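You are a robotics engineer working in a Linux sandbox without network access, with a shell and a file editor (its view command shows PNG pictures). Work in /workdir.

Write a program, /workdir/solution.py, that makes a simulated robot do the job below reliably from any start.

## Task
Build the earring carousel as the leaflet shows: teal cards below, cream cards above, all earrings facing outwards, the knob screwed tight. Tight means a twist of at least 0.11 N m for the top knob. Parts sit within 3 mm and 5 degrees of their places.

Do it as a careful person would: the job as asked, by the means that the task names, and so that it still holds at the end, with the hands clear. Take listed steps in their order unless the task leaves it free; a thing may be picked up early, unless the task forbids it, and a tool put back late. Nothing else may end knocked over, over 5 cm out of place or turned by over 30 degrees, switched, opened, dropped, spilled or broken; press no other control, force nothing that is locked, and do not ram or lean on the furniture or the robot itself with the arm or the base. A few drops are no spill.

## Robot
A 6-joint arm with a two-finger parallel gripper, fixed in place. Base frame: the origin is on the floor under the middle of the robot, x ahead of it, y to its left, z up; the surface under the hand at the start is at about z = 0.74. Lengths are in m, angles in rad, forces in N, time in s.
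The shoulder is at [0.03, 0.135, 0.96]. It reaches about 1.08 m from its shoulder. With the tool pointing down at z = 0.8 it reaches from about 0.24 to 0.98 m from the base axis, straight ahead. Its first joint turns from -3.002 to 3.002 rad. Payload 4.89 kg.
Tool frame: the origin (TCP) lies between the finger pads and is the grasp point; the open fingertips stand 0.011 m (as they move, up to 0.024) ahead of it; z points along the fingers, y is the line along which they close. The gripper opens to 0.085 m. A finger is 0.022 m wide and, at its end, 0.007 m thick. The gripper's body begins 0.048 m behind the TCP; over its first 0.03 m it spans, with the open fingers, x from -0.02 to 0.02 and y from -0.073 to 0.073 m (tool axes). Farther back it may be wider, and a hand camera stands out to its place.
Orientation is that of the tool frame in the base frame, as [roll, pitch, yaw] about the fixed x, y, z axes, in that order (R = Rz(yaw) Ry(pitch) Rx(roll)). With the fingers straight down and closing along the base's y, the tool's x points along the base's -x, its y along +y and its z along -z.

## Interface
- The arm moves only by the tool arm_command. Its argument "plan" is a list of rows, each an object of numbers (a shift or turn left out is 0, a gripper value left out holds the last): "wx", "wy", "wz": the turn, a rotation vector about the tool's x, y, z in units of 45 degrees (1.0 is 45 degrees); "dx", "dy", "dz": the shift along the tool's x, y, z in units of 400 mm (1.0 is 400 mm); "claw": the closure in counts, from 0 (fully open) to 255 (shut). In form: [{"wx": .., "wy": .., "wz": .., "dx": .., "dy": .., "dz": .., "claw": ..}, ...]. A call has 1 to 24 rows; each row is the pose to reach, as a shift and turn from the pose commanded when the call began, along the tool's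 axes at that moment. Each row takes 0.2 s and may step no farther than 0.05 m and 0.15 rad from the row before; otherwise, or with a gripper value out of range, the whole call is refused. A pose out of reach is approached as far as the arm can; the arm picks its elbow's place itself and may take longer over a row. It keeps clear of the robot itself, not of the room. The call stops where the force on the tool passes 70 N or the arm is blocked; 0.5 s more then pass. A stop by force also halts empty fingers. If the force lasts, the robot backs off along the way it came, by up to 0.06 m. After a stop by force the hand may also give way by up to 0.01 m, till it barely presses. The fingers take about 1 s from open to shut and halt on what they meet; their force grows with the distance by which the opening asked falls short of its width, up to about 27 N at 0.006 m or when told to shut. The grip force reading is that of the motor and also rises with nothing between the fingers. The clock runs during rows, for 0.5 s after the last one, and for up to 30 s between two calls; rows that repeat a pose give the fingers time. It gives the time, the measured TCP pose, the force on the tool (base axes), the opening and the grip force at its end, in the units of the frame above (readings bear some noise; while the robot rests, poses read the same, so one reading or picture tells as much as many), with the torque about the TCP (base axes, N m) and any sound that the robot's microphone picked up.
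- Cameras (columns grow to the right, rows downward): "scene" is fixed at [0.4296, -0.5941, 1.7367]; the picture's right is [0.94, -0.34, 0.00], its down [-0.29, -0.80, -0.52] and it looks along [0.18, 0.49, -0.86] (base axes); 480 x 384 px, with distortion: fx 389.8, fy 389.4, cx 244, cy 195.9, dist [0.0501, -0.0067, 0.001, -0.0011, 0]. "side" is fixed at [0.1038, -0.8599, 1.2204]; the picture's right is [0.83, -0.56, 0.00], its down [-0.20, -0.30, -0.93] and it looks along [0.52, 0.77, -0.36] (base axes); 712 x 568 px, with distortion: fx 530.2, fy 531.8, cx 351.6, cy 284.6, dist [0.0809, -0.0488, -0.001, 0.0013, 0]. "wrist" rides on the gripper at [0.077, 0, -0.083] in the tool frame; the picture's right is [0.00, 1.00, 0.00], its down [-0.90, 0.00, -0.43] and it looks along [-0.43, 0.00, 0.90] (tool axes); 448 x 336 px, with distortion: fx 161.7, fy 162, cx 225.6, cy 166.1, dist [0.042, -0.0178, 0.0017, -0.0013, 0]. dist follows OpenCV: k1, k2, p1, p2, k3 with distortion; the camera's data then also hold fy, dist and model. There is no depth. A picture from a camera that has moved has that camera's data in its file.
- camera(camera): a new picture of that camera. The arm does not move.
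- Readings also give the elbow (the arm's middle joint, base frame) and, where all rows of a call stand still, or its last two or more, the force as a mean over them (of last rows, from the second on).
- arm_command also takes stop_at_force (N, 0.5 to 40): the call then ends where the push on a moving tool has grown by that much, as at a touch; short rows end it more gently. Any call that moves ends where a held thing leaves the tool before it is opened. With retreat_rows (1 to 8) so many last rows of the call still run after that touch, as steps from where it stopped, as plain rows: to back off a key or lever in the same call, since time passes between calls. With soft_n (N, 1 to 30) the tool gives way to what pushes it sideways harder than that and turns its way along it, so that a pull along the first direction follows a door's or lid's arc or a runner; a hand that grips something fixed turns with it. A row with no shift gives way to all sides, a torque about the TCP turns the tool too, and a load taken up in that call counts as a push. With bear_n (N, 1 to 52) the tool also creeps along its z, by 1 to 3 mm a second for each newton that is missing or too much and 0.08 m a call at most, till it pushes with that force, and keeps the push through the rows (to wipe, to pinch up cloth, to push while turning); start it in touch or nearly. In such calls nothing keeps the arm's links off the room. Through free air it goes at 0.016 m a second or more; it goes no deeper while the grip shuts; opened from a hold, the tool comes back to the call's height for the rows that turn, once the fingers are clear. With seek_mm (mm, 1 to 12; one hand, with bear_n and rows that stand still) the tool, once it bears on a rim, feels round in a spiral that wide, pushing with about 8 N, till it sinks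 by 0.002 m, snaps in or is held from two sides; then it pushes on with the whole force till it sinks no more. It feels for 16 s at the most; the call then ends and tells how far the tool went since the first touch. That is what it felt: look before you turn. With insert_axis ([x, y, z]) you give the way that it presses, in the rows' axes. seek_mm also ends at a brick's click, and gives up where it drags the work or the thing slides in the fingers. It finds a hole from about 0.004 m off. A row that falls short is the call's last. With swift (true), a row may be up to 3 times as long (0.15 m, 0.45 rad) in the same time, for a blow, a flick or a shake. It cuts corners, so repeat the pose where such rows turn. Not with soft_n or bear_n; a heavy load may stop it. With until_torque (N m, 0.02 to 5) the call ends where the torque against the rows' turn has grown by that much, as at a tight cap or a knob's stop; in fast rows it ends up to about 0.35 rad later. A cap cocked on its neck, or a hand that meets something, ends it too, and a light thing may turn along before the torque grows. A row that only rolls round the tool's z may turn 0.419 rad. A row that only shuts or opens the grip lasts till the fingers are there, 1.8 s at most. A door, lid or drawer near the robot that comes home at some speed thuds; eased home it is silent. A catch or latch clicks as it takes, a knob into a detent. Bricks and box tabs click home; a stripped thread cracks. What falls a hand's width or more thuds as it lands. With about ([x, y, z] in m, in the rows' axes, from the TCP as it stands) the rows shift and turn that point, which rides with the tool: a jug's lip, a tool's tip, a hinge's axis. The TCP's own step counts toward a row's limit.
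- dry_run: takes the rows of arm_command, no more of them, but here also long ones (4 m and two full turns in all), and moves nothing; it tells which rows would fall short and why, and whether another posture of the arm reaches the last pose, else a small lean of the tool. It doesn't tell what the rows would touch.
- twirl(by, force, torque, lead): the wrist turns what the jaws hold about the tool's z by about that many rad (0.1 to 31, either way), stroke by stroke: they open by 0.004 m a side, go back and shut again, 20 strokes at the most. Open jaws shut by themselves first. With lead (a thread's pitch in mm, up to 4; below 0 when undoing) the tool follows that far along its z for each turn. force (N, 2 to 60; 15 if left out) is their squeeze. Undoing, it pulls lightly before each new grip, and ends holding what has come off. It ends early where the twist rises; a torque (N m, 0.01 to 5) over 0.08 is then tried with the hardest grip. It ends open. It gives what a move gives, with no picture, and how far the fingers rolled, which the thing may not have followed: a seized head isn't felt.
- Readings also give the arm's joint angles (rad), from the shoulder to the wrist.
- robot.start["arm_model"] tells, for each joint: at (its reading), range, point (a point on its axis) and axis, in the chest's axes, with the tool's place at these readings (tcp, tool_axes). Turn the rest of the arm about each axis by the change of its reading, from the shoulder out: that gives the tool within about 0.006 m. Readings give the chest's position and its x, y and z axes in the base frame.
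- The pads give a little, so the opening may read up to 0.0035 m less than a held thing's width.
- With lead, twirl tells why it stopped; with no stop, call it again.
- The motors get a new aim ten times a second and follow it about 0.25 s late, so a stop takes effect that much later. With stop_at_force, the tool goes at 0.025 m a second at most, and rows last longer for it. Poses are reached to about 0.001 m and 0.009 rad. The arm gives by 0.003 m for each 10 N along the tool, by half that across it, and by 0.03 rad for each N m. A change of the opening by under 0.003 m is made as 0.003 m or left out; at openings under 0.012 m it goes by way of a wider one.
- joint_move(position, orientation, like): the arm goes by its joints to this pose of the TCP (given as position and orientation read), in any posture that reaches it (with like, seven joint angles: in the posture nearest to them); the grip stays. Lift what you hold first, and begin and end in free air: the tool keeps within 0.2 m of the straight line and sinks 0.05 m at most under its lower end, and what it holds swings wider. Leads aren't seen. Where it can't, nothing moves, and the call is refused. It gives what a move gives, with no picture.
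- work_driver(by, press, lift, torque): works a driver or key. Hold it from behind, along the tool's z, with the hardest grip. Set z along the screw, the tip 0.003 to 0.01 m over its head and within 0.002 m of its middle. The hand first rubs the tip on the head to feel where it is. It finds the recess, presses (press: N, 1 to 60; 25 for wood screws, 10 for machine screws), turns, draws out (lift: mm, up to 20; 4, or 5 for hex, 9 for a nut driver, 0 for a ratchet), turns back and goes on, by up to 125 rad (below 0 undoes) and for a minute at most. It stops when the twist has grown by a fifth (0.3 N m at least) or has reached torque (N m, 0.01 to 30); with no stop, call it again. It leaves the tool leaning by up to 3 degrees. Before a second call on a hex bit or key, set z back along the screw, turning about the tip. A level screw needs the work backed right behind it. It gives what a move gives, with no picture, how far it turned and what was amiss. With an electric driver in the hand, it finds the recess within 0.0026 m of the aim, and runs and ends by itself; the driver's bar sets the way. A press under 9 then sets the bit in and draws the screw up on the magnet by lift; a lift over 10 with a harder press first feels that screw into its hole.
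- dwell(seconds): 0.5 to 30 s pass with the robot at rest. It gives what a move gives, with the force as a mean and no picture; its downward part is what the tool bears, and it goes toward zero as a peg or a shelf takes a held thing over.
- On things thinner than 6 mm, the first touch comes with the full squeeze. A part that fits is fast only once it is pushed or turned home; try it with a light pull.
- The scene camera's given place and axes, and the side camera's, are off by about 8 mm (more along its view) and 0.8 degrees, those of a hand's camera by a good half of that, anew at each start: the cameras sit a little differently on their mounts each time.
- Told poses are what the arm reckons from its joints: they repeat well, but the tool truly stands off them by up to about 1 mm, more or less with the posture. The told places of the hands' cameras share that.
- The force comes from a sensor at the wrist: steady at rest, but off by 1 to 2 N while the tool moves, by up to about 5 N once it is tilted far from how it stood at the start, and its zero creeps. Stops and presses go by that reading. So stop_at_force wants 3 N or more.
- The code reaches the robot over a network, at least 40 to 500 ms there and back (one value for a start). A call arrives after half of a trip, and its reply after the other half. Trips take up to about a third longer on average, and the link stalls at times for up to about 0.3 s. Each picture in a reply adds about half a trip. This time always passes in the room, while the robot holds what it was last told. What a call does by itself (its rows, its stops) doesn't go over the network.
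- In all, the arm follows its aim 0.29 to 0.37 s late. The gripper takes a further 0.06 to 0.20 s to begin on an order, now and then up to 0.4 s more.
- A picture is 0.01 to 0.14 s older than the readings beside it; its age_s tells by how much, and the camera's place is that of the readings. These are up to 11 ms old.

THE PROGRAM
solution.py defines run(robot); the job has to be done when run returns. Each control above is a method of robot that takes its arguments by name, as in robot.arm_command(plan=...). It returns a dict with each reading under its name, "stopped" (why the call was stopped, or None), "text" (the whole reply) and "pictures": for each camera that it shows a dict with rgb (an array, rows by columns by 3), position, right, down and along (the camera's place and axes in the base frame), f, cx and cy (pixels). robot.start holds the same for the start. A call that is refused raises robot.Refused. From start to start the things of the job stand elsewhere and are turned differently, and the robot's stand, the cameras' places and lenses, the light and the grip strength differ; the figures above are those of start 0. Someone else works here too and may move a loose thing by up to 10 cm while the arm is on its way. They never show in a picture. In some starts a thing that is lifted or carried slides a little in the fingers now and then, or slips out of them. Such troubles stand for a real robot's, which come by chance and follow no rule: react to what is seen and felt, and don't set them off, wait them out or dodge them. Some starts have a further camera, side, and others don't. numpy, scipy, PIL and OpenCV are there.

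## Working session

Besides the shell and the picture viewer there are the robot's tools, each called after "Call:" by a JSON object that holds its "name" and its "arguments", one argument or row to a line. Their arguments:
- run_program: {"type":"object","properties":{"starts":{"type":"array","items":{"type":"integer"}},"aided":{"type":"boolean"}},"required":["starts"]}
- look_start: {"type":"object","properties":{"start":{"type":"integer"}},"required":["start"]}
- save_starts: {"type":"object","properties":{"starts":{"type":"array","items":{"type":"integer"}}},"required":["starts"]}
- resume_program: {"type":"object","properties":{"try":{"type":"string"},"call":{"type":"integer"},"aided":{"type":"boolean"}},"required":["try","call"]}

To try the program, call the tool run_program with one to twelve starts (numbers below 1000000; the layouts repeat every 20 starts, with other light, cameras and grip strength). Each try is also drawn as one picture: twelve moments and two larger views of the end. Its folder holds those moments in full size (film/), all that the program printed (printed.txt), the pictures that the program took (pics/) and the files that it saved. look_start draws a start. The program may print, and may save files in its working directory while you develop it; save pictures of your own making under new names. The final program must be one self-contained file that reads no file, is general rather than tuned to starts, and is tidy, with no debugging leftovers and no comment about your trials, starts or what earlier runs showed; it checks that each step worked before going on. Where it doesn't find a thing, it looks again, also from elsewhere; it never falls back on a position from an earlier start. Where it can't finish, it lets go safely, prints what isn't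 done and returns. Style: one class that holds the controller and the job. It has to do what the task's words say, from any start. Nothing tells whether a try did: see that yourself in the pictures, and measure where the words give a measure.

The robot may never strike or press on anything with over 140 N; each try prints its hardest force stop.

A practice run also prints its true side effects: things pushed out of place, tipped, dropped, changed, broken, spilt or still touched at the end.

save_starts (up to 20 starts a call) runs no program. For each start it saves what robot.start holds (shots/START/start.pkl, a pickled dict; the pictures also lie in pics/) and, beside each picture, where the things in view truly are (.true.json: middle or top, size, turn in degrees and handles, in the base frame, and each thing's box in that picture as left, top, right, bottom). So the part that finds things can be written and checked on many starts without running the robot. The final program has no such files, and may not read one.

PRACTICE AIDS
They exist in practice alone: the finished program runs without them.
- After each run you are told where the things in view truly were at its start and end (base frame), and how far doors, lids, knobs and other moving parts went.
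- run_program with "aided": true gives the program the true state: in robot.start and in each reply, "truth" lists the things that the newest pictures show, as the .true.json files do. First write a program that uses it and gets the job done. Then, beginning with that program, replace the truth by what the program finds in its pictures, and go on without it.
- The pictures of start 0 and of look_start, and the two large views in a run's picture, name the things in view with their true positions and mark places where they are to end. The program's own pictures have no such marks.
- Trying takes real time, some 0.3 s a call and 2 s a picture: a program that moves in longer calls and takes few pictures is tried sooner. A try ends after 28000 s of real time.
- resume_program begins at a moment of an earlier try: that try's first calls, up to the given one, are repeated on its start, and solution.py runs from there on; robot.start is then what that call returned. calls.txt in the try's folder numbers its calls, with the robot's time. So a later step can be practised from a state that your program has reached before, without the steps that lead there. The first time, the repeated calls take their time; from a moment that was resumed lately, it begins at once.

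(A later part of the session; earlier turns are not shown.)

View /workdir/v/scene0.png

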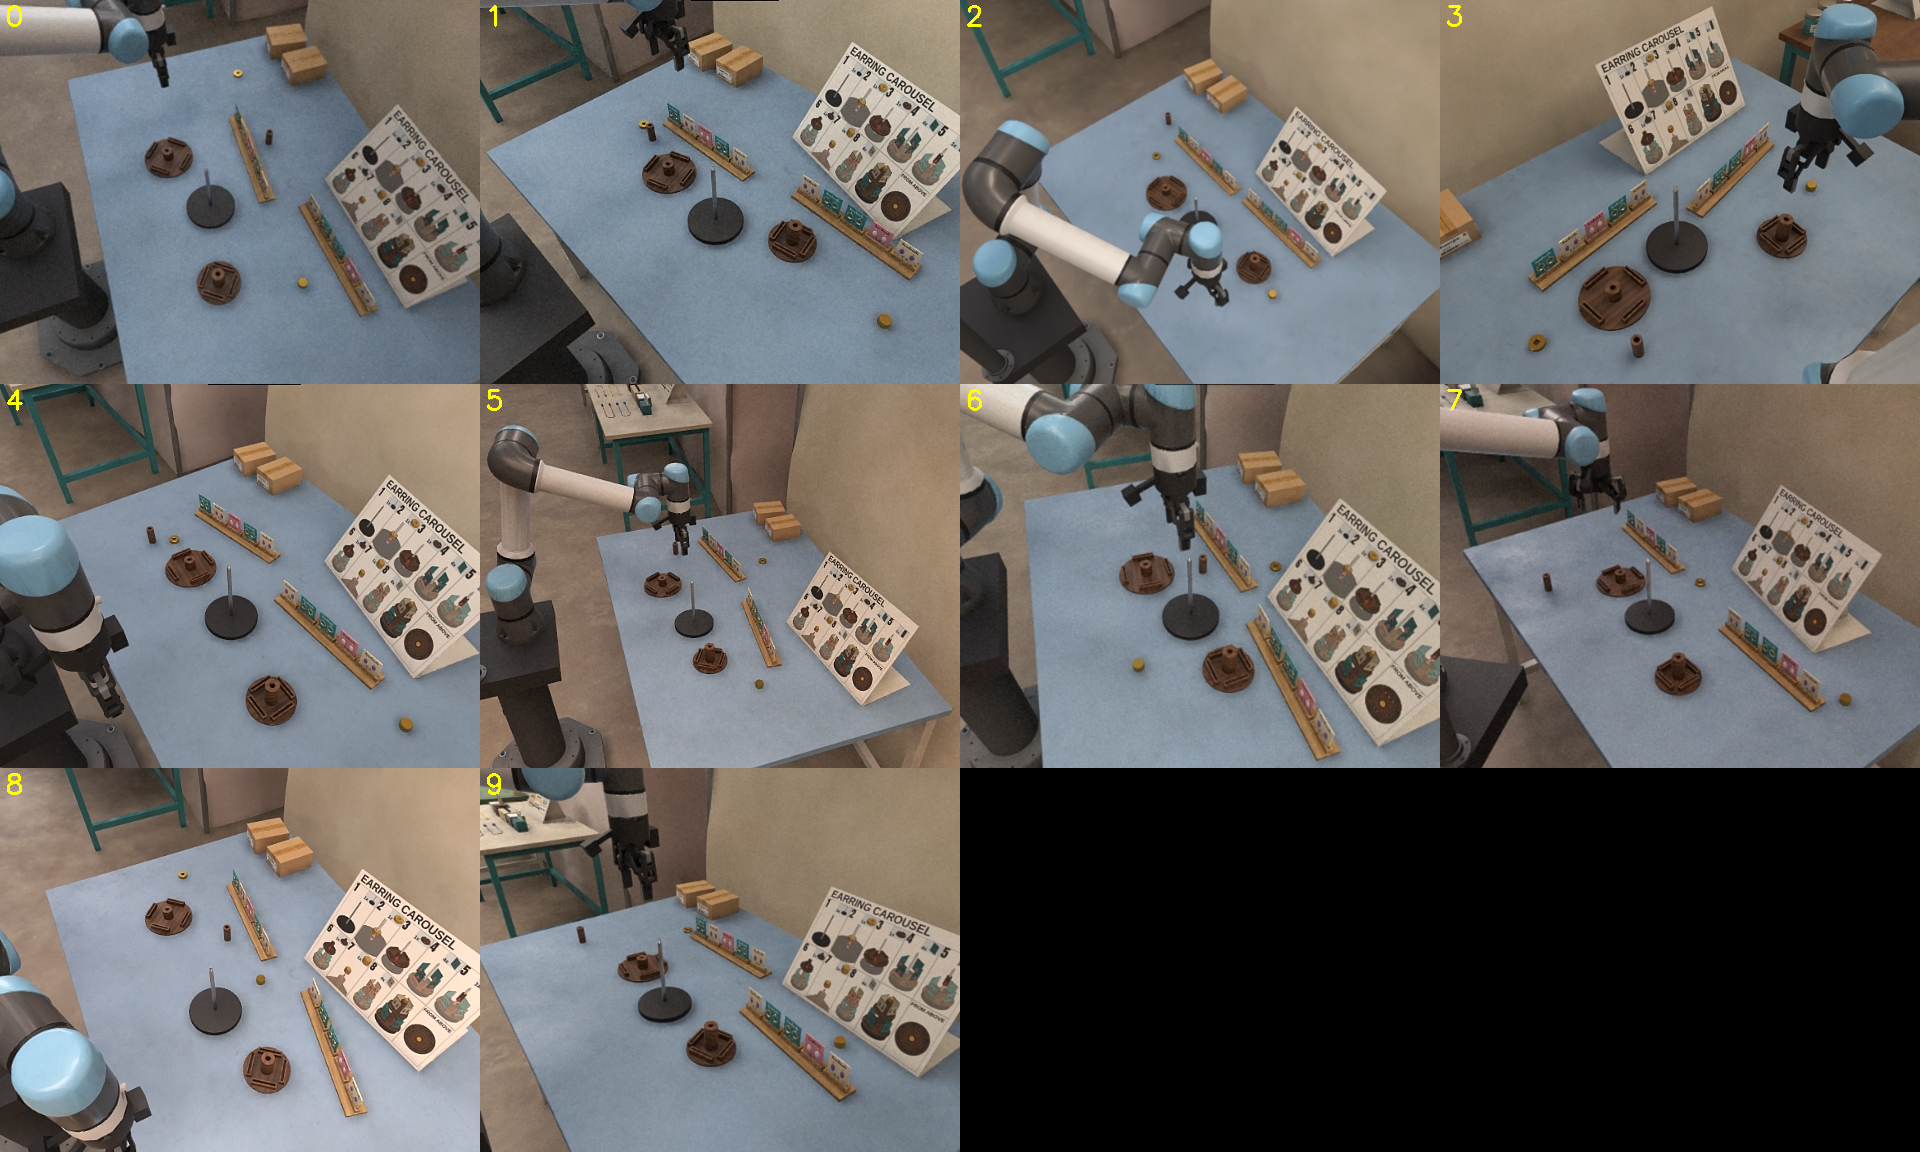

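View /workdir/v/scene1.png

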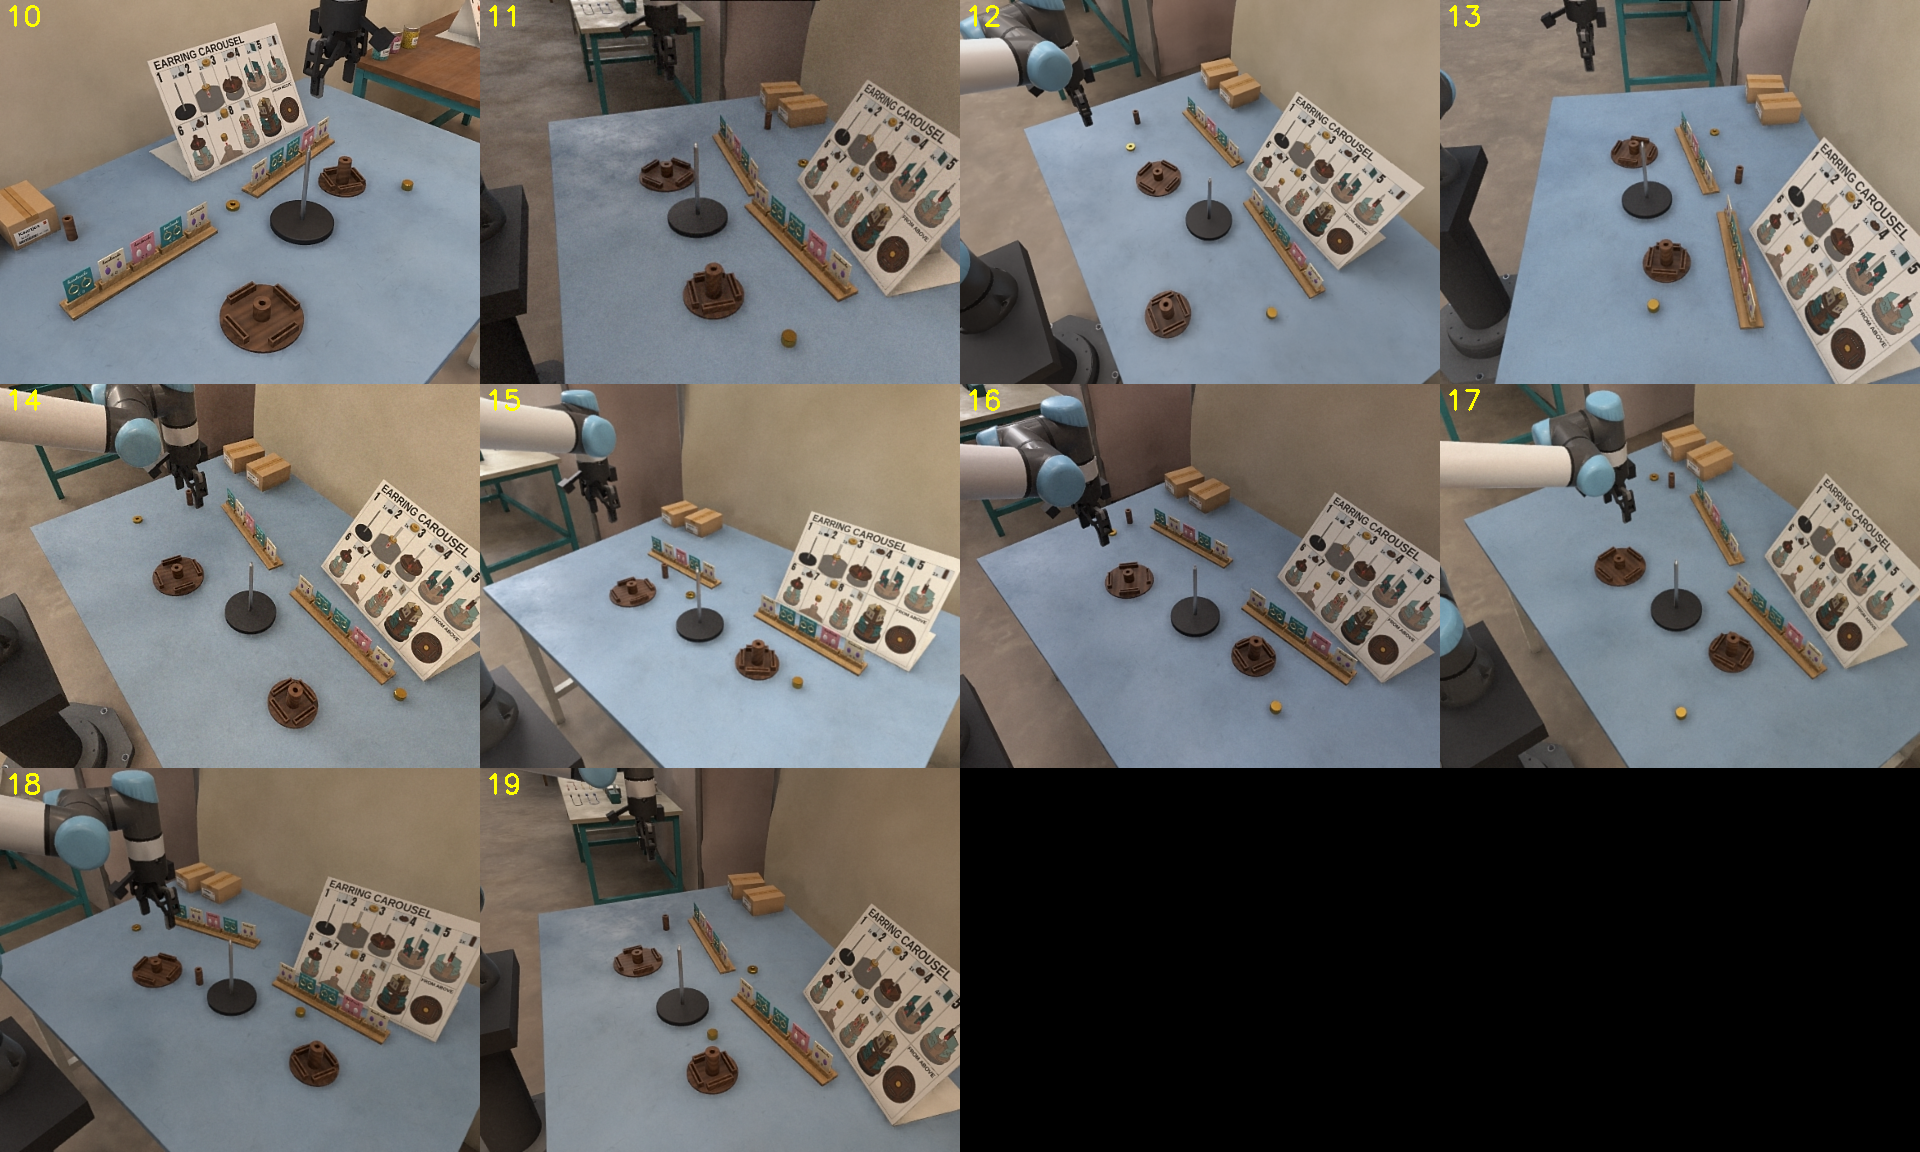

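```bash
cd /workdir; cat > tl.py <<'E'
import pickle, json, numpy as np, cv2, glob
def truth(s, d='shots'):
    out=[]
    for c in ['scene','side','wrist']:
        try: t=json.load(open(f'{d}/{s}/pics/000_{c}.true.json'))['things']
        except FileNotFoundError: continue
        for a in t:
            if not any(b['name']==a['name'] and np.linalg.norm(np.array(a['centre'])-b['centre'])<0.003 for b in out): out.append(a)
    return out
E
python3 - <<'E'
from tl import *
for s in range(20):
    T=truth(s)
    print('---',s, sum(t['name']=='earring card' for t in T), set(t['name'] for t in T)-{'earring card','carousel foot','bearing ring','spacer tube','large tier','small tier','top knob','card rack'})
    for t in T:
        if t['name']!='earring card': print('  ',t['name'],t['centre'],t['size'],t['yaw'],t['tilt'],t['foot_top_z'], {k:v for k,v in t.items() if k not in ('name','centre','size','yaw','tilt','foot_top_z','box')} or '')
    print('   cards',[(t['centre'][:2],t['yaw']) for t in T if t['name']=='earring card'])
E
```

```text
--- 0 9 set()
   carousel foot [0.538, -0.06, 0.842] [0.14, 0.14, 0.203] 79.0 0 [0.74, 0.943] 
   bearing ring [0.797, 0.428, 0.745] [0.033, 0.033, 0.01] 68.0 0 [0.74, 0.75] 
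   spacer tube [0.786, 0.105, 0.767] [0.023, 0.023, 0.055] -164.0 0 [0.74, 0.795] 
   large tier [0.469, 0.152, 0.76] [0.151, 0.151, 0.04] -132.0 0 [0.74, 0.78] 
   small tier [0.49, -0.281, 0.775] [0.117, 0.117, 0.07] -128.0 0 [0.74, 0.81] 
   top knob [0.694, -0.358, 0.749] [0.026, 0.026, 0.018] 153.0 0 [0.74, 0.758] 
   card rack [0.711, 0.073, 0.751] [0.34, 0.05, 0.023] -94.0 0 [0.74, 0.763] 
   cards [([0.718, 0.209], -94.0), ([0.705, 0.005], -94.0), ([0.807, -0.246], -87.0), ([0.81, -0.313], -87.0), ([0.713, 0.141], -94.0), ([0.7, -0.063], -94.0), ([0.803, -0.178], -87.0), ([0.817, -0.449], -87.0), ([0.709, 0.073], -94.0)]
--- 1 9 set()
   carousel foot [0.522, -0.202, 0.842] [0.14, 0.14, 0.203] 178.0 0 [0.74, 0.943] 
   bearing ring [0.617, 0.223, 0.745] [0.033, 0.033, 0.01] 160.0 0 [0.74, 0.75] 
   spacer tube [0.598, 0.156, 0.767] [0.023, 0.023, 0.055] -3.0 0 [0.74, 0.795] 
   large tier [0.545, 0.011, 0.76] [0.151, 0.151, 0.04] 19.0 0 [0.74, 0.78] 
   small tier [0.613, -0.374, 0.775] [0.117, 0.117, 0.07] -78.0 0 [0.74, 0.81] 
   top knob [0.594, -0.634, 0.749] [0.026, 0.026, 0.018] 8.0 0 [0.74, 0.758] 
   card rack [0.689, 0.017, 0.751] [0.34, 0.05, 0.023] -89.0 0 [0.74, 0.763] 
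   cards [([0.684, 0.153], -89.0), ([0.688, -0.051], -89.0), ([0.743, -0.382], -90.0), ([0.743, -0.45], -90.0), ([0.685, 0.085], -89.0), ([0.69, -0.119], -89.0), ([0.743, -0.314], -90.0), ([0.743, -0.586], -90.0), ([0.687, 0.017], -89.0)]
--- 2 8 set()
   carousel foot [0.647, -0.149, 0.842] [0.14, 0.14, 0.203] 2.0 0 [0.74, 0.943] 
   bearing ring [0.723, 0.202, 0.745] [0.033, 0.033, 0.01] 168.0 0 [0.74, 0.75] 
   spacer tube [0.861, 0.309, 0.767] [0.023, 0.023, 0.055] -126.0 0 [0.74, 0.795] 
   large tier [0.653, 0.041, 0.76] [0.151, 0.151, 0.04] -77.0 0 [0.74, 0.78] 
   small tier [0.7, -0.381, 0.775] [0.117, 0.117, 0.07] -73.0 0 [0.74, 0.81] 
   top knob [0.682, -0.49, 0.749] [0.026, 0.026, 0.018] 146.0 0 [0.74, 0.758] 
   cards [([0.846, 0.191], -90.0), ([0.847, -0.013], -90.0), ([0.863, -0.262], -89.0), ([0.864, -0.33], -89.0), ([0.846, 0.123], -90.0), ([0.848, -0.081], -90.0), ([0.861, -0.194], -89.0), ([0.867, -0.466], -89.0)]
--- 3 9 set()
   carousel foot [0.628, -0.001, 0.842] [0.14, 0.14, 0.203] -95.0 0 [0.74, 0.943] 
   bearing ring [0.637, 0.35, 0.745] [0.033, 0.033, 0.01] 12.0 0 [0.74, 0.75] 
   spacer tube [0.492, 0.218, 0.767] [0.023, 0.023, 0.055] 173.0 0 [0.74, 0.795] 
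   large tier [0.62, 0.18, 0.76] [0.151, 0.151, 0.04] -84.0 0 [0.74, 0.78] 
   small tier [0.485, -0.2, 0.775] [0.117, 0.117, 0.07] 87.0 0 [0.74, 0.81] 
   top knob [0.539, -0.379, 0.749] [0.026, 0.026, 0.018] -95.0 0 [0.74, 0.758] 
   card rack [0.706, -0.269, 0.751] [0.34, 0.05, 0.023] -80.0 0 [0.74, 0.763] 
   cards [([0.758, 0.251], -85.0), ([0.777, 0.048], -85.0), ([0.693, -0.202], -80.0), ([0.704, -0.269], -80.0), ([0.765, 0.184], -85.0), ([0.783, -0.019], -85.0), ([0.681, -0.135], -80.0), ([0.727, -0.403], -80.0), ([0.716, -0.336], -80.0)]
--- 4 8 set()
   carousel foot [0.591, -0.166, 0.842] [0.14, 0.14, 0.203] -94.0 0 [0.74, 0.943] 
   bearing ring [0.609, 0.195, 0.745] [0.033, 0.033, 0.01] 50.0 0 [0.74, 0.75] 
   spacer tube [0.55, 0.229, 0.767] [0.023, 0.023, 0.055] -92.0 0 [0.74, 0.795] 
   large tier [0.591, 0.057, 0.76] [0.151, 0.151, 0.04] 89.0 0 [0.74, 0.78] 
   small tier [0.54, -0.413, 0.775] [0.117, 0.117, 0.07] 1.0 0 [0.74, 0.81] 
   top knob [0.743, -0.62, 0.749] [0.026, 0.026, 0.018] 9.0 0 [0.74, 0.758] 
   cards [([0.754, 0.245], -78.0), ([0.797, 0.046], -78.0), ([0.752, -0.28], -86.0), ([0.756, -0.348], -86.0), ([0.768, 0.179], -78.0), ([0.811, -0.021], -78.0), ([0.747, -0.213], -86.0), ([0.766, -0.484], -86.0)]
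--- 5 9 set()
   carousel foot [0.632, -0.101, 0.842] [0.14, 0.14, 0.203] 21.0 0 [0.74, 0.943] 
   bearing ring [1.007, 0.184, 0.745] [0.033, 0.033, 0.01] -172.0 0 [0.74, 0.75] 
   spacer tube [0.677, 0.358, 0.767] [0.023, 0.023, 0.055] -74.0 0 [0.74, 0.795] 
   large tier [0.575, 0.157, 0.76] [0.151, 0.151, 0.04] -152.0 0 [0.74, 0.78] 
   small tier [0.635, -0.289, 0.775] [0.117, 0.117, 0.07] -122.0 0 [0.74, 0.81] 
   top knob [0.751, -0.44, 0.749] [0.026, 0.026, 0.018] 165.0 0 [0.74, 0.758] 
   card rack [0.846, 0.258, 0.751] [0.34, 0.05, 0.023] -79.0 0 [0.74, 0.763] 
   cards [([0.819, 0.391], -79.0), ([0.857, 0.191], -79.0), ([0.847, -0.141], -95.0), ([0.841, -0.209], -95.0), ([0.831, 0.325], -79.0), ([0.87, 0.124], -79.0), ([0.853, -0.074], -95.0), ([0.83, -0.345], -95.0), ([0.844, 0.258], -79.0)]
--- 6 9 set()
   carousel foot [0.585, -0.198, 0.842] [0.14, 0.14, 0.203] -90.0 0 [0.74, 0.943] 
   bearing ring [0.86, -0.101, 0.745] [0.033, 0.033, 0.01] -102.0 0 [0.74, 0.75] 
   spacer tube [0.666, -0.052, 0.767] [0.023, 0.023, 0.055] -161.0 0 [0.74, 0.795] 
   large tier [0.518, -0.015, 0.76] [0.151, 0.151, 0.04] -93.0 0 [0.74, 0.78] 
   small tier [0.619, -0.365, 0.775] [0.117, 0.117, 0.07] -176.0 0 [0.74, 0.81] 
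   top knob [0.433, -0.296, 0.749] [0.026, 0.026, 0.018] 113.0 0 [0.74, 0.758] 
   card rack [0.741, 0.012, 0.751] [0.34, 0.05, 0.023] -84.0 0 [0.74, 0.763] 
   cards [([0.724, 0.147], -84.0), ([0.747, -0.056], -84.0), ([0.727, -0.364], -90.0), ([0.727, -0.432], -90.0), ([0.731, 0.079], -84.0), ([0.754, -0.123], -84.0), ([0.728, -0.296], -90.0), ([0.727, -0.568], -90.0), ([0.739, 0.012], -84.0)]
--- 7 9 set()
   carousel foot [0.448, -0.451, 0.842] [0.14, 0.14, 0.203] -22.0 0 [0.74, 0.943] 
   bearing ring [0.634, -0.566, 0.745] [0.033, 0.033, 0.01] -15.0 0 [0.74, 0.75] 
   spacer tube [0.526, -0.125, 0.767] [0.023, 0.023, 0.055] 50.0 0 [0.74, 0.795] 
   large tier [0.599, -0.327, 0.76] [0.151, 0.151, 0.04] 135.0 0 [0.74, 0.78] 
   small tier [0.242, -0.567, 0.775] [0.117, 0.117, 0.07] -41.0 0 [0.74, 0.81] 
   top knob [0.234, -0.961, 0.749] [0.026, 0.026, 0.018] -102.0 0 [0.74, 0.758] 
   card rack [0.81, -0.375, 0.751] [0.34, 0.05, 0.023] -137.0 0 [0.74, 0.763] 
   cards [([0.909, -0.282], -137.0), ([0.759, -0.42], -137.0), ([0.375, -0.733], -136.0), ([0.326, -0.78], -136.0), ([0.859, -0.328], -137.0), ([0.709, -0.466], -137.0), ([0.424, -0.685], -136.0), ([0.229, -0.875], -136.0), ([0.809, -0.374], -137.0)]
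--- 8 8 set()
   carousel foot [0.64, -0.178, 0.842] [0.14, 0.14, 0.203] 119.0 0 [0.74, 0.943] 
   bearing ring [0.758, 0.367, 0.745] [0.033, 0.033, 0.01] 171.0 0 [0.74, 0.75] 
   spacer tube [0.776, 0.04, 0.767] [0.023, 0.023, 0.055] -51.0 0 [0.74, 0.795] 
   large tier [0.646, 0.202, 0.76] [0.151, 0.151, 0.04] 46.0 0 [0.74, 0.78] 
   small tier [0.686, -0.381, 0.775] [0.117, 0.117, 0.07] 51.0 0 [0.74, 0.81] 
   top knob [0.793, -0.146, 0.749] [0.026, 0.026, 0.018] -80.0 0 [0.74, 0.758] 
   cards [([0.891, 0.217], -97.0), ([0.864, 0.015], -97.0), ([0.873, -0.331], -104.0), ([0.857, -0.397], -104.0), ([0.882, 0.15], -97.0), ([0.856, -0.053], -97.0), ([0.889, -0.265], -104.0), ([0.824, -0.529], -104.0)]
--- 9 8 set()
   carousel foot [0.607, -0.035, 0.842] [0.14, 0.14, 0.203] -56.0 0 [0.74, 0.943] 
   bearing ring [0.887, 0.292, 0.745] [0.033, 0.033, 0.01] -19.0 0 [0.74, 0.75] 
   spacer tube [0.562, 0.434, 0.767] [0.023, 0.023, 0.055] -1.0 0 [0.74, 0.795] 
   large tier [0.646, 0.164, 0.76] [0.151, 0.151, 0.04] -97.0 0 [0.74, 0.78] 
   small tier [0.613, -0.237, 0.775] [0.117, 0.117, 0.07] -68.0 0 [0.74, 0.81] 
   top knob [0.86, -0.406, 0.749] [0.026, 0.026, 0.018] 13.0 0 [0.74, 0.758] 
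   cards [([0.893, 0.216], -86.0), ([0.908, 0.013], -86.0), ([0.766, -0.274], -93.0), ([0.762, -0.342], -93.0), ([0.898, 0.149], -86.0), ([0.913, -0.055], -86.0), ([0.769, -0.206], -93.0), ([0.756, -0.478], -93.0)]
--- 10 9 set()
   carousel foot [0.607, 0.173, 0.842] [0.14, 0.14, 0.203] -102.0 0 [0.74, 0.943] 
   bearing ring [0.756, 0.241, 0.745] [0.033, 0.033, 0.01] 83.0 0 [0.74, 0.75] 
   spacer tube [0.913, 0.557, 0.767] [0.023, 0.023, 0.055] -125.0 0 [0.74, 0.795] 
   large tier [0.487, 0.422, 0.76] [0.151, 0.151, 0.04] -96.0 0 [0.74, 0.78] 
   small tier [0.64, -0.018, 0.775] [0.117, 0.117, 0.07] -117.0 0 [0.74, 0.81] 
   top knob [0.52, -0.115, 0.749] [0.026, 0.026, 0.018] -161.0 0 [0.74, 0.758] 
   card rack [0.782, 0.009, 0.751] [0.34, 0.05, 0.023] -84.0 0 [0.74, 0.763] 
   cards [([0.736, 0.631], -90.0), ([0.736, 0.427], -90.0), ([0.773, 0.076], -84.0), ([0.78, 0.009], -84.0), ([0.736, 0.563], -90.0), ([0.737, 0.359], -90.0), ([0.766, 0.144], -84.0), ([0.793, -0.127], -84.0), ([0.786, -0.059], -84.0)]
--- 11 9 set()
   carousel foot [0.532, -0.056, 0.842] [0.14, 0.14, 0.203] 172.0 0 [0.74, 0.943] 
   bearing ring [0.886, 0.09, 0.745] [0.033, 0.033, 0.01] 169.0 0 [0.74, 0.75] 
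   spacer tube [0.885, 0.333, 0.767] [0.023, 0.023, 0.055] 95.0 0 [0.74, 0.795] 
   large tier [0.509, 0.149, 0.76] [0.151, 0.151, 0.04] 127.0 0 [0.74, 0.78] 
   small tier [0.493, -0.291, 0.775] [0.117, 0.117, 0.07] 84.0 0 [0.74, 0.81] 
   top knob [0.58, -0.431, 0.749] [0.026, 0.026, 0.018] -57.0 0 [0.74, 0.758] 
   card rack [0.713, 0.162, 0.751] [0.34, 0.05, 0.023] -93.0 0 [0.74, 0.763] 
   cards [([0.717, 0.298], -93.0), ([0.708, 0.094], -93.0), ([0.692, -0.143], -81.0), ([0.703, -0.211], -81.0), ([0.714, 0.23], -93.0), ([0.705, 0.026], -93.0), ([0.681, -0.076], -81.0), ([0.725, -0.345], -81.0), ([0.711, 0.162], -93.0)]
--- 12 8 set()
   carousel foot [0.655, -0.044, 0.842] [0.14, 0.14, 0.203] -105.0 0 [0.74, 0.943] 
   bearing ring [0.573, 0.361, 0.745] [0.033, 0.033, 0.01] -157.0 0 [0.74, 0.75] 
   spacer tube [0.648, 0.474, 0.767] [0.023, 0.023, 0.055] 87.0 0 [0.74, 0.795] 
   large tier [0.596, 0.183, 0.76] [0.151, 0.151, 0.04] -155.0 0 [0.74, 0.78] 
   small tier [0.424, -0.232, 0.775] [0.117, 0.117, 0.07] 86.0 0 [0.74, 0.81] 
   top knob [0.648, -0.363, 0.749] [0.026, 0.026, 0.018] -147.0 0 [0.74, 0.758] 
   cards [([0.846, 0.406], -88.0), ([0.854, 0.202], -88.0), ([0.798, -0.146], -94.0), ([0.793, -0.214], -94.0), ([0.849, 0.338], -88.0), ([0.857, 0.134], -88.0), ([0.802, -0.078], -94.0), ([0.784, -0.349], -94.0)]
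--- 13 9 set()
   carousel foot [0.636, -0.115, 0.842] [0.14, 0.14, 0.203] 17.0 0 [0.74, 0.943] 
   bearing ring [0.883, 0.186, 0.745] [0.033, 0.033, 0.01] -119.0 0 [0.74, 0.75] 
   spacer tube [0.907, -0.067, 0.767] [0.023, 0.023, 0.055] -18.0 0 [0.74, 0.795] 
   large tier [0.611, 0.109, 0.76] [0.151, 0.151, 0.04] -112.0 0 [0.74, 0.78] 
   small tier [0.669, -0.335, 0.775] [0.117, 0.117, 0.07] 168.0 0 [0.74, 0.81] 
   top knob [0.629, -0.454, 0.749] [0.026, 0.026, 0.018] 80.0 0 [0.74, 0.758] 
   card rack [0.799, 0.061, 0.751] [0.34, 0.05, 0.023] -83.0 0 [0.74, 0.763] 
   cards [([0.78, 0.196], -83.0), ([0.805, -0.007], -83.0), ([0.839, -0.29], -92.0), ([0.836, -0.358], -92.0), ([0.788, 0.128], -83.0), ([0.814, -0.074], -83.0), ([0.842, -0.222], -92.0), ([0.83, -0.494], -92.0), ([0.797, 0.061], -83.0)]
--- 14 9 set()
   carousel foot [0.649, -0.251, 0.842] [0.14, 0.14, 0.203] 170.0 0 [0.74, 0.943] 
   bearing ring [0.57, 0.277, 0.745] [0.033, 0.033, 0.01] 94.0 0 [0.74, 0.75] 
   spacer tube [0.759, 0.253, 0.767] [0.023, 0.023, 0.055] 179.0 0 [0.74, 0.795] 
   large tier [0.556, -0.02, 0.76] [0.151, 0.151, 0.04] 169.0 0 [0.74, 0.78] 
   small tier [0.577, -0.514, 0.775] [0.117, 0.117, 0.07] 179.0 0 [0.74, 0.81] 
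   top knob [0.79, -0.643, 0.749] [0.026, 0.026, 0.018] -22.0 0 [0.74, 0.758] 
   card rack [0.838, 0.008, 0.751] [0.34, 0.05, 0.023] -99.0 0 [0.74, 0.763] 
   cards [([0.856, 0.143], -99.0), ([0.826, -0.059], -99.0), ([0.802, -0.364], -90.0), ([0.801, -0.432], -90.0), ([0.846, 0.075], -99.0), ([0.816, -0.126], -99.0), ([0.802, -0.296], -90.0), ([0.801, -0.568], -90.0), ([0.836, 0.008], -99.0)]
--- 15 9 set()
   carousel foot [0.614, -0.073, 0.842] [0.14, 0.14, 0.203] 66.0 0 [0.74, 0.943] 
   bearing ring [0.696, 0.054, 0.745] [0.033, 0.033, 0.01] 95.0 0 [0.74, 0.75] 
   spacer tube [0.715, 0.199, 0.767] [0.023, 0.023, 0.055] -159.0 0 [0.74, 0.795] 
   large tier [0.582, 0.206, 0.76] [0.151, 0.151, 0.04] 164.0 0 [0.74, 0.78] 
   small tier [0.612, -0.286, 0.775] [0.117, 0.117, 0.07] 39.0 0 [0.74, 0.81] 
   top knob [0.621, -0.403, 0.749] [0.026, 0.026, 0.018] 36.0 0 [0.74, 0.758] 
   card rack [0.795, 0.2, 0.751] [0.34, 0.05, 0.023] -90.0 0 [0.74, 0.763] 
   cards [([0.793, 0.336], -90.0), ([0.793, 0.132], -90.0), ([0.775, -0.263], -91.0), ([0.774, -0.331], -91.0), ([0.793, 0.268], -90.0), ([0.793, 0.064], -90.0), ([0.777, -0.195], -91.0), ([0.771, -0.467], -91.0), ([0.793, 0.2], -90.0)]
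--- 16 9 set()
   carousel foot [0.697, -0.054, 0.842] [0.14, 0.14, 0.203] 61.0 0 [0.74, 0.943] 
   bearing ring [0.724, 0.434, 0.745] [0.033, 0.033, 0.01] 31.0 0 [0.74, 0.75] 
   spacer tube [0.808, 0.45, 0.767] [0.023, 0.023, 0.055] 115.0 0 [0.74, 0.795] 
   large tier [0.637, 0.192, 0.76] [0.151, 0.151, 0.04] -122.0 0 [0.74, 0.78] 
   small tier [0.726, -0.253, 0.775] [0.117, 0.117, 0.07] 166.0 0 [0.74, 0.81] 
   top knob [0.66, -0.383, 0.749] [0.026, 0.026, 0.018] -50.0 0 [0.74, 0.758] 
   card rack [0.897, 0.214, 0.751] [0.34, 0.05, 0.023] -81.0 0 [0.74, 0.763] 
   cards [([0.874, 0.348], -81.0), ([0.906, 0.146], -81.0), ([0.847, -0.217], -87.0), ([0.851, -0.285], -87.0), ([0.885, 0.28], -81.0), ([0.917, 0.079], -81.0), ([0.844, -0.149], -87.0), ([0.858, -0.421], -87.0), ([0.895, 0.213], -81.0)]
--- 17 9 set()
   carousel foot [0.602, -0.095, 0.842] [0.14, 0.14, 0.203] 67.0 0 [0.74, 0.943] 
   bearing ring [0.879, 0.426, 0.745] [0.033, 0.033, 0.01] -133.0 0 [0.74, 0.75] 
   spacer tube [0.902, 0.353, 0.767] [0.023, 0.023, 0.055] -171.0 0 [0.74, 0.795] 
   large tier [0.563, 0.134, 0.76] [0.151, 0.151, 0.04] -81.0 0 [0.74, 0.78] 
   small tier [0.636, -0.288, 0.775] [0.117, 0.117, 0.07] -68.0 0 [0.74, 0.81] 
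   top knob [0.432, -0.353, 0.749] [0.026, 0.026, 0.018] 66.0 0 [0.74, 0.758] 
   card rack [0.898, 0.106, 0.751] [0.34, 0.05, 0.023] -106.0 0 [0.74, 0.763] 
   cards [([0.934, 0.237], -106.0), ([0.877, 0.041], -106.0), ([0.778, -0.227], -91.0), ([0.777, -0.295], -91.0), ([0.915, 0.172], -106.0), ([0.858, -0.024], -106.0), ([0.78, -0.159], -91.0), ([0.773, -0.43], -91.0), ([0.896, 0.106], -106.0)]
--- 18 9 set()
   carousel foot [0.608, -0.186, 0.842] [0.14, 0.14, 0.203] -78.0 0 [0.74, 0.943] 
   bearing ring [0.64, 0.306, 0.745] [0.033, 0.033, 0.01] -124.0 0 [0.74, 0.75] 
   spacer tube [0.591, -0.072, 0.767] [0.023, 0.023, 0.055] -1.0 0 [0.74, 0.795] 
   large tier [0.543, 0.064, 0.76] [0.151, 0.151, 0.04] 109.0 0 [0.74, 0.78] 
   small tier [0.573, -0.485, 0.775] [0.117, 0.117, 0.07] -114.0 0 [0.74, 0.81] 
   top knob [0.686, -0.365, 0.749] [0.026, 0.026, 0.018] -106.0 0 [0.74, 0.758] 
   cards [([0.773, 0.221], -76.0), ([0.823, 0.023], -76.0), ([0.753, -0.336], -89.0), ([0.754, -0.404], -89.0), ([0.79, 0.155], -76.0), ([0.84, -0.043], -76.0), ([0.751, -0.268], -89.0), ([0.758, -0.54], -89.0), ([0.807, 0.089], -76.0)]
--- 19 9 set()
   carousel foot [0.567, -0.231, 0.842] [0.14, 0.14, 0.203] -90.0 0 [0.74, 0.943] 
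   bearing ring [0.813, -0.145, 0.745] [0.033, 0.033, 0.01] -112.0 0 [0.74, 0.75] 
   spacer tube [0.631, 0.183, 0.767] [0.023, 0.023, 0.055] -129.0 0 [0.74, 0.795] 
   large tier [0.498, 0.018, 0.76] [0.151, 0.151, 0.04] -176.0 0 [0.74, 0.78] 
   small tier [0.567, -0.459, 0.775] [0.117, 0.117, 0.07] -176.0 0 [0.74, 0.81] 
   top knob [0.605, -0.357, 0.749] [0.026, 0.026, 0.018] 72.0 0 [0.74, 0.758] 
   card rack [0.742, 0.044, 0.751] [0.34, 0.05, 0.023] -91.0 0 [0.74, 0.763] 
   cards [([0.742, 0.18], -91.0), ([0.739, -0.024], -91.0), ([0.745, -0.342], -77.0), ([0.761, -0.408], -77.0), ([0.741, 0.112], -91.0), ([0.739, -0.092], -91.0), ([0.73, -0.276], -77.0), ([0.793, -0.541], -77.0), ([0.74, 0.044], -91.0)]
```

View /workdir/v/side0.png

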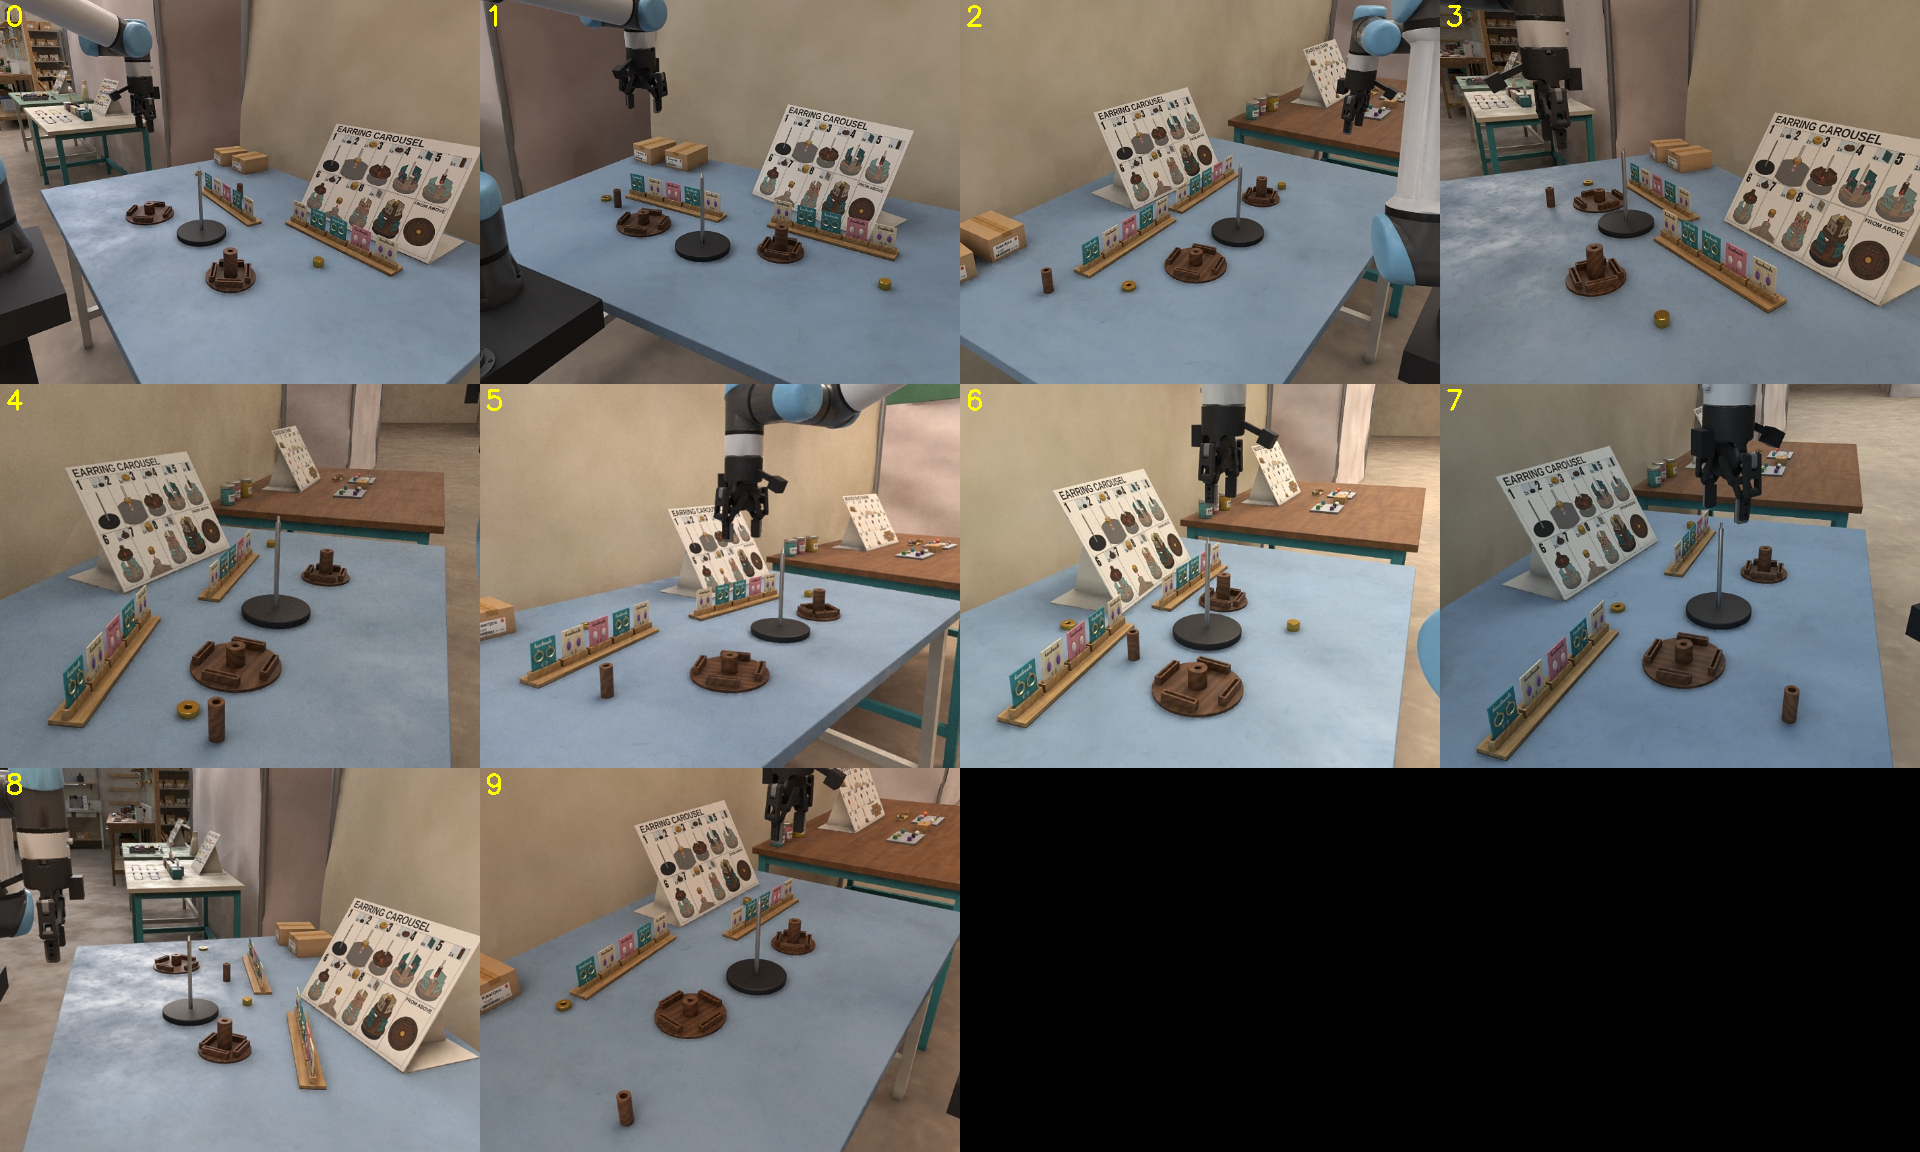

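```bash
cd /workdir; python3 - <<'E'
import pickle, json, numpy as np, cv2
d=pickle.load(open('shots/3/start.pkl','rb'))
im=d['pictures']['side']['rgb'][:,:,::-1]
src=np.float32([[497,167],[735,205],[658,452],[421,326]])
cv2.imwrite('v/a.png',cv2.resize(im[160:460,410:712],None,fx=4,fy=4,interpolation=cv2.INTER_LANCZOS4))
E
cat > base.py <<'E'
import numpy as np, pickle
from scipy.spatial.transform import Rotation as Rot
DOWN = np.diag([-1.0, 1.0, -1.0])
def Rz(a): return Rot.from_euler('z', a).as_matrix()
def Ry(a): return Rot.from_euler('y', a).as_matrix()
class Arm:
    def __init__(s, robot):
        s.r = robot; s.last = robot.start; s.log=[]
        s.p, s.R = s.meas()
    def meas(s):
        return np.array(s.last['position'], float), Rot.from_euler('xyz', s.last['orientation']).as_matrix()
    def rows(s, p, R, step=0.045, rstep=0.14):
        d = s.R.T @ (np.array(p) - s.p); w = Rot.from_matrix(s.R.T @ R).as_rotvec()
        n = int(max(1, np.ceil(np.linalg.norm(d)/step), np.ceil(np.linalg.norm(w)/rstep)))
        return d, w, n
    def go(s, p, R=None, claw=None, step=0.045, hold=0, **kw):
        R = s.R if R is None else R
        while True:
            d, w, n = s.rows(p, R, step)
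            m = min(n, 24-hold)
            plan = []
            for i in list(range(1, m+1))+[m]*hold:
                a = d*i/n/0.4; b = w*i/n/(np.pi/4)
                row = dict(dx=a[0], dy=a[1], dz=a[2], wx=b[0], wy=b[1], wz=b[2])
                if claw is not None: row['claw'] = claw
                plan.append({k: float(v) for k, v in row.items()})
            s.last = s.r.arm_command(plan=plan, **kw)
            s.p = s.p + s.R @ (d*m/n); s.R = s.R @ Rot.from_rotvec(w*m/n).as_matrix()
            if s.last['stopped']:
                print('STOPPED', s.last['stopped']); s.p, s.R = s.meas(); break
            if m == n: break
        pm, Rm = s.meas()
        print('go', np.round(s.p,4), 'err mm', np.round((pm-s.p)*1e3,2), 'mrad', np.round(Rot.from_matrix(Rm@s.R.T).as_rotvec()*1e3,1), 'F', s.last['ft_force'], 'w', s.last['width'], s.last['finger_force'], 't', s.last['clock'])
        return s.last
    def snap(s, tag, cam='wrist'):
        r = s.r.camera(camera=cam)
        s.log.append((tag, cam, {k:v for k,v in r.items()}))
        return r
    def save(s): pickle.dump(s.log, open('log.pkl','wb'))
    def thing(s, name):
        return [t for t in s.r.start['truth'] if t['name']==name]
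E
cat > e1.py <<'E'
import time
def run(robot):
    print(type(robot.start['truth']), str(robot.start['truth'])[:600])
    print([a for a in dir(robot) if not a.startswith('_')])
    A = Arm(robot)
    t=time.time()
    r = A.go([0.45,0.15,1.0], DOWN)
    print(time.time()-t, r.keys(), r['pictures'].keys()); print(r['text'])
    t=time.time()
    r = A.snap('first'); print(time.time()-t, r.keys(), r['pictures'].keys()); print(r['text'])
    def look(tag, target, dist, yaw, tilt):
        R = Rz(yaw) @ Ry(-tilt) @ DOWN
        p = np.array(target) - R @ (np.array([0.077,0,-0.083]) + dist*np.array([-0.43,0,0.9]))
        A.go(p, R); A.snap(tag)
    look('lt', [0.469,0.152,0.76], 0.17, 0, -0.44)
    look('lt', [0.469,0.152,0.76], 0.15, 0.5, 0)
    look('lt', [0.469,0.152,0.76], 0.15, -0.8, 0)
    A.go([0.55,0.15,0.95],DOWN)
    look('card', [0.705,0.005,0.78], 0.17, 0, 0.3)
    look('card', [0.718,0.209,0.78], 0.16, 0, 0.3)
    A.go([0.7,0.3,0.95],DOWN)
    look('ring', [0.797,0.428,0.745], 0.13, 0, 0.0)
    A.go([0.7,0.3,0.95],DOWN)
    look('spacer', [0.786,0.105,0.79], 0.15, 0, -0.2)
    A.go([0.7,0.1,1.05],DOWN)
    look('rod', [0.538,-0.06,0.93], 0.14, 0, 0.0)
    look('rod', [0.538,-0.06,0.93], 0.14, 0, 0.6)
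    A.go([0.49,-0.1,1.05],DOWN)
    A.go([0.49,-0.28,1.05],DOWN)
    look('st', [0.49,-0.281,0.79], 0.15, 0, -0.2)
    look('st', [0.49,-0.281,0.79], 0.15, -0.3, 0.1)
    A.go([0.6,-0.35,0.9],DOWN)
    look('knob', [0.694,-0.358,0.75], 0.13, 0, 0)
    A.go([0.6,-0.35,0.95],DOWN)
    look('leaflet', [0.98,-0.3,0.86], 0.25, 0, 0.55)
    A.save()
E
cat base.py e1.py > solution.py
```

```text
(no output)
```

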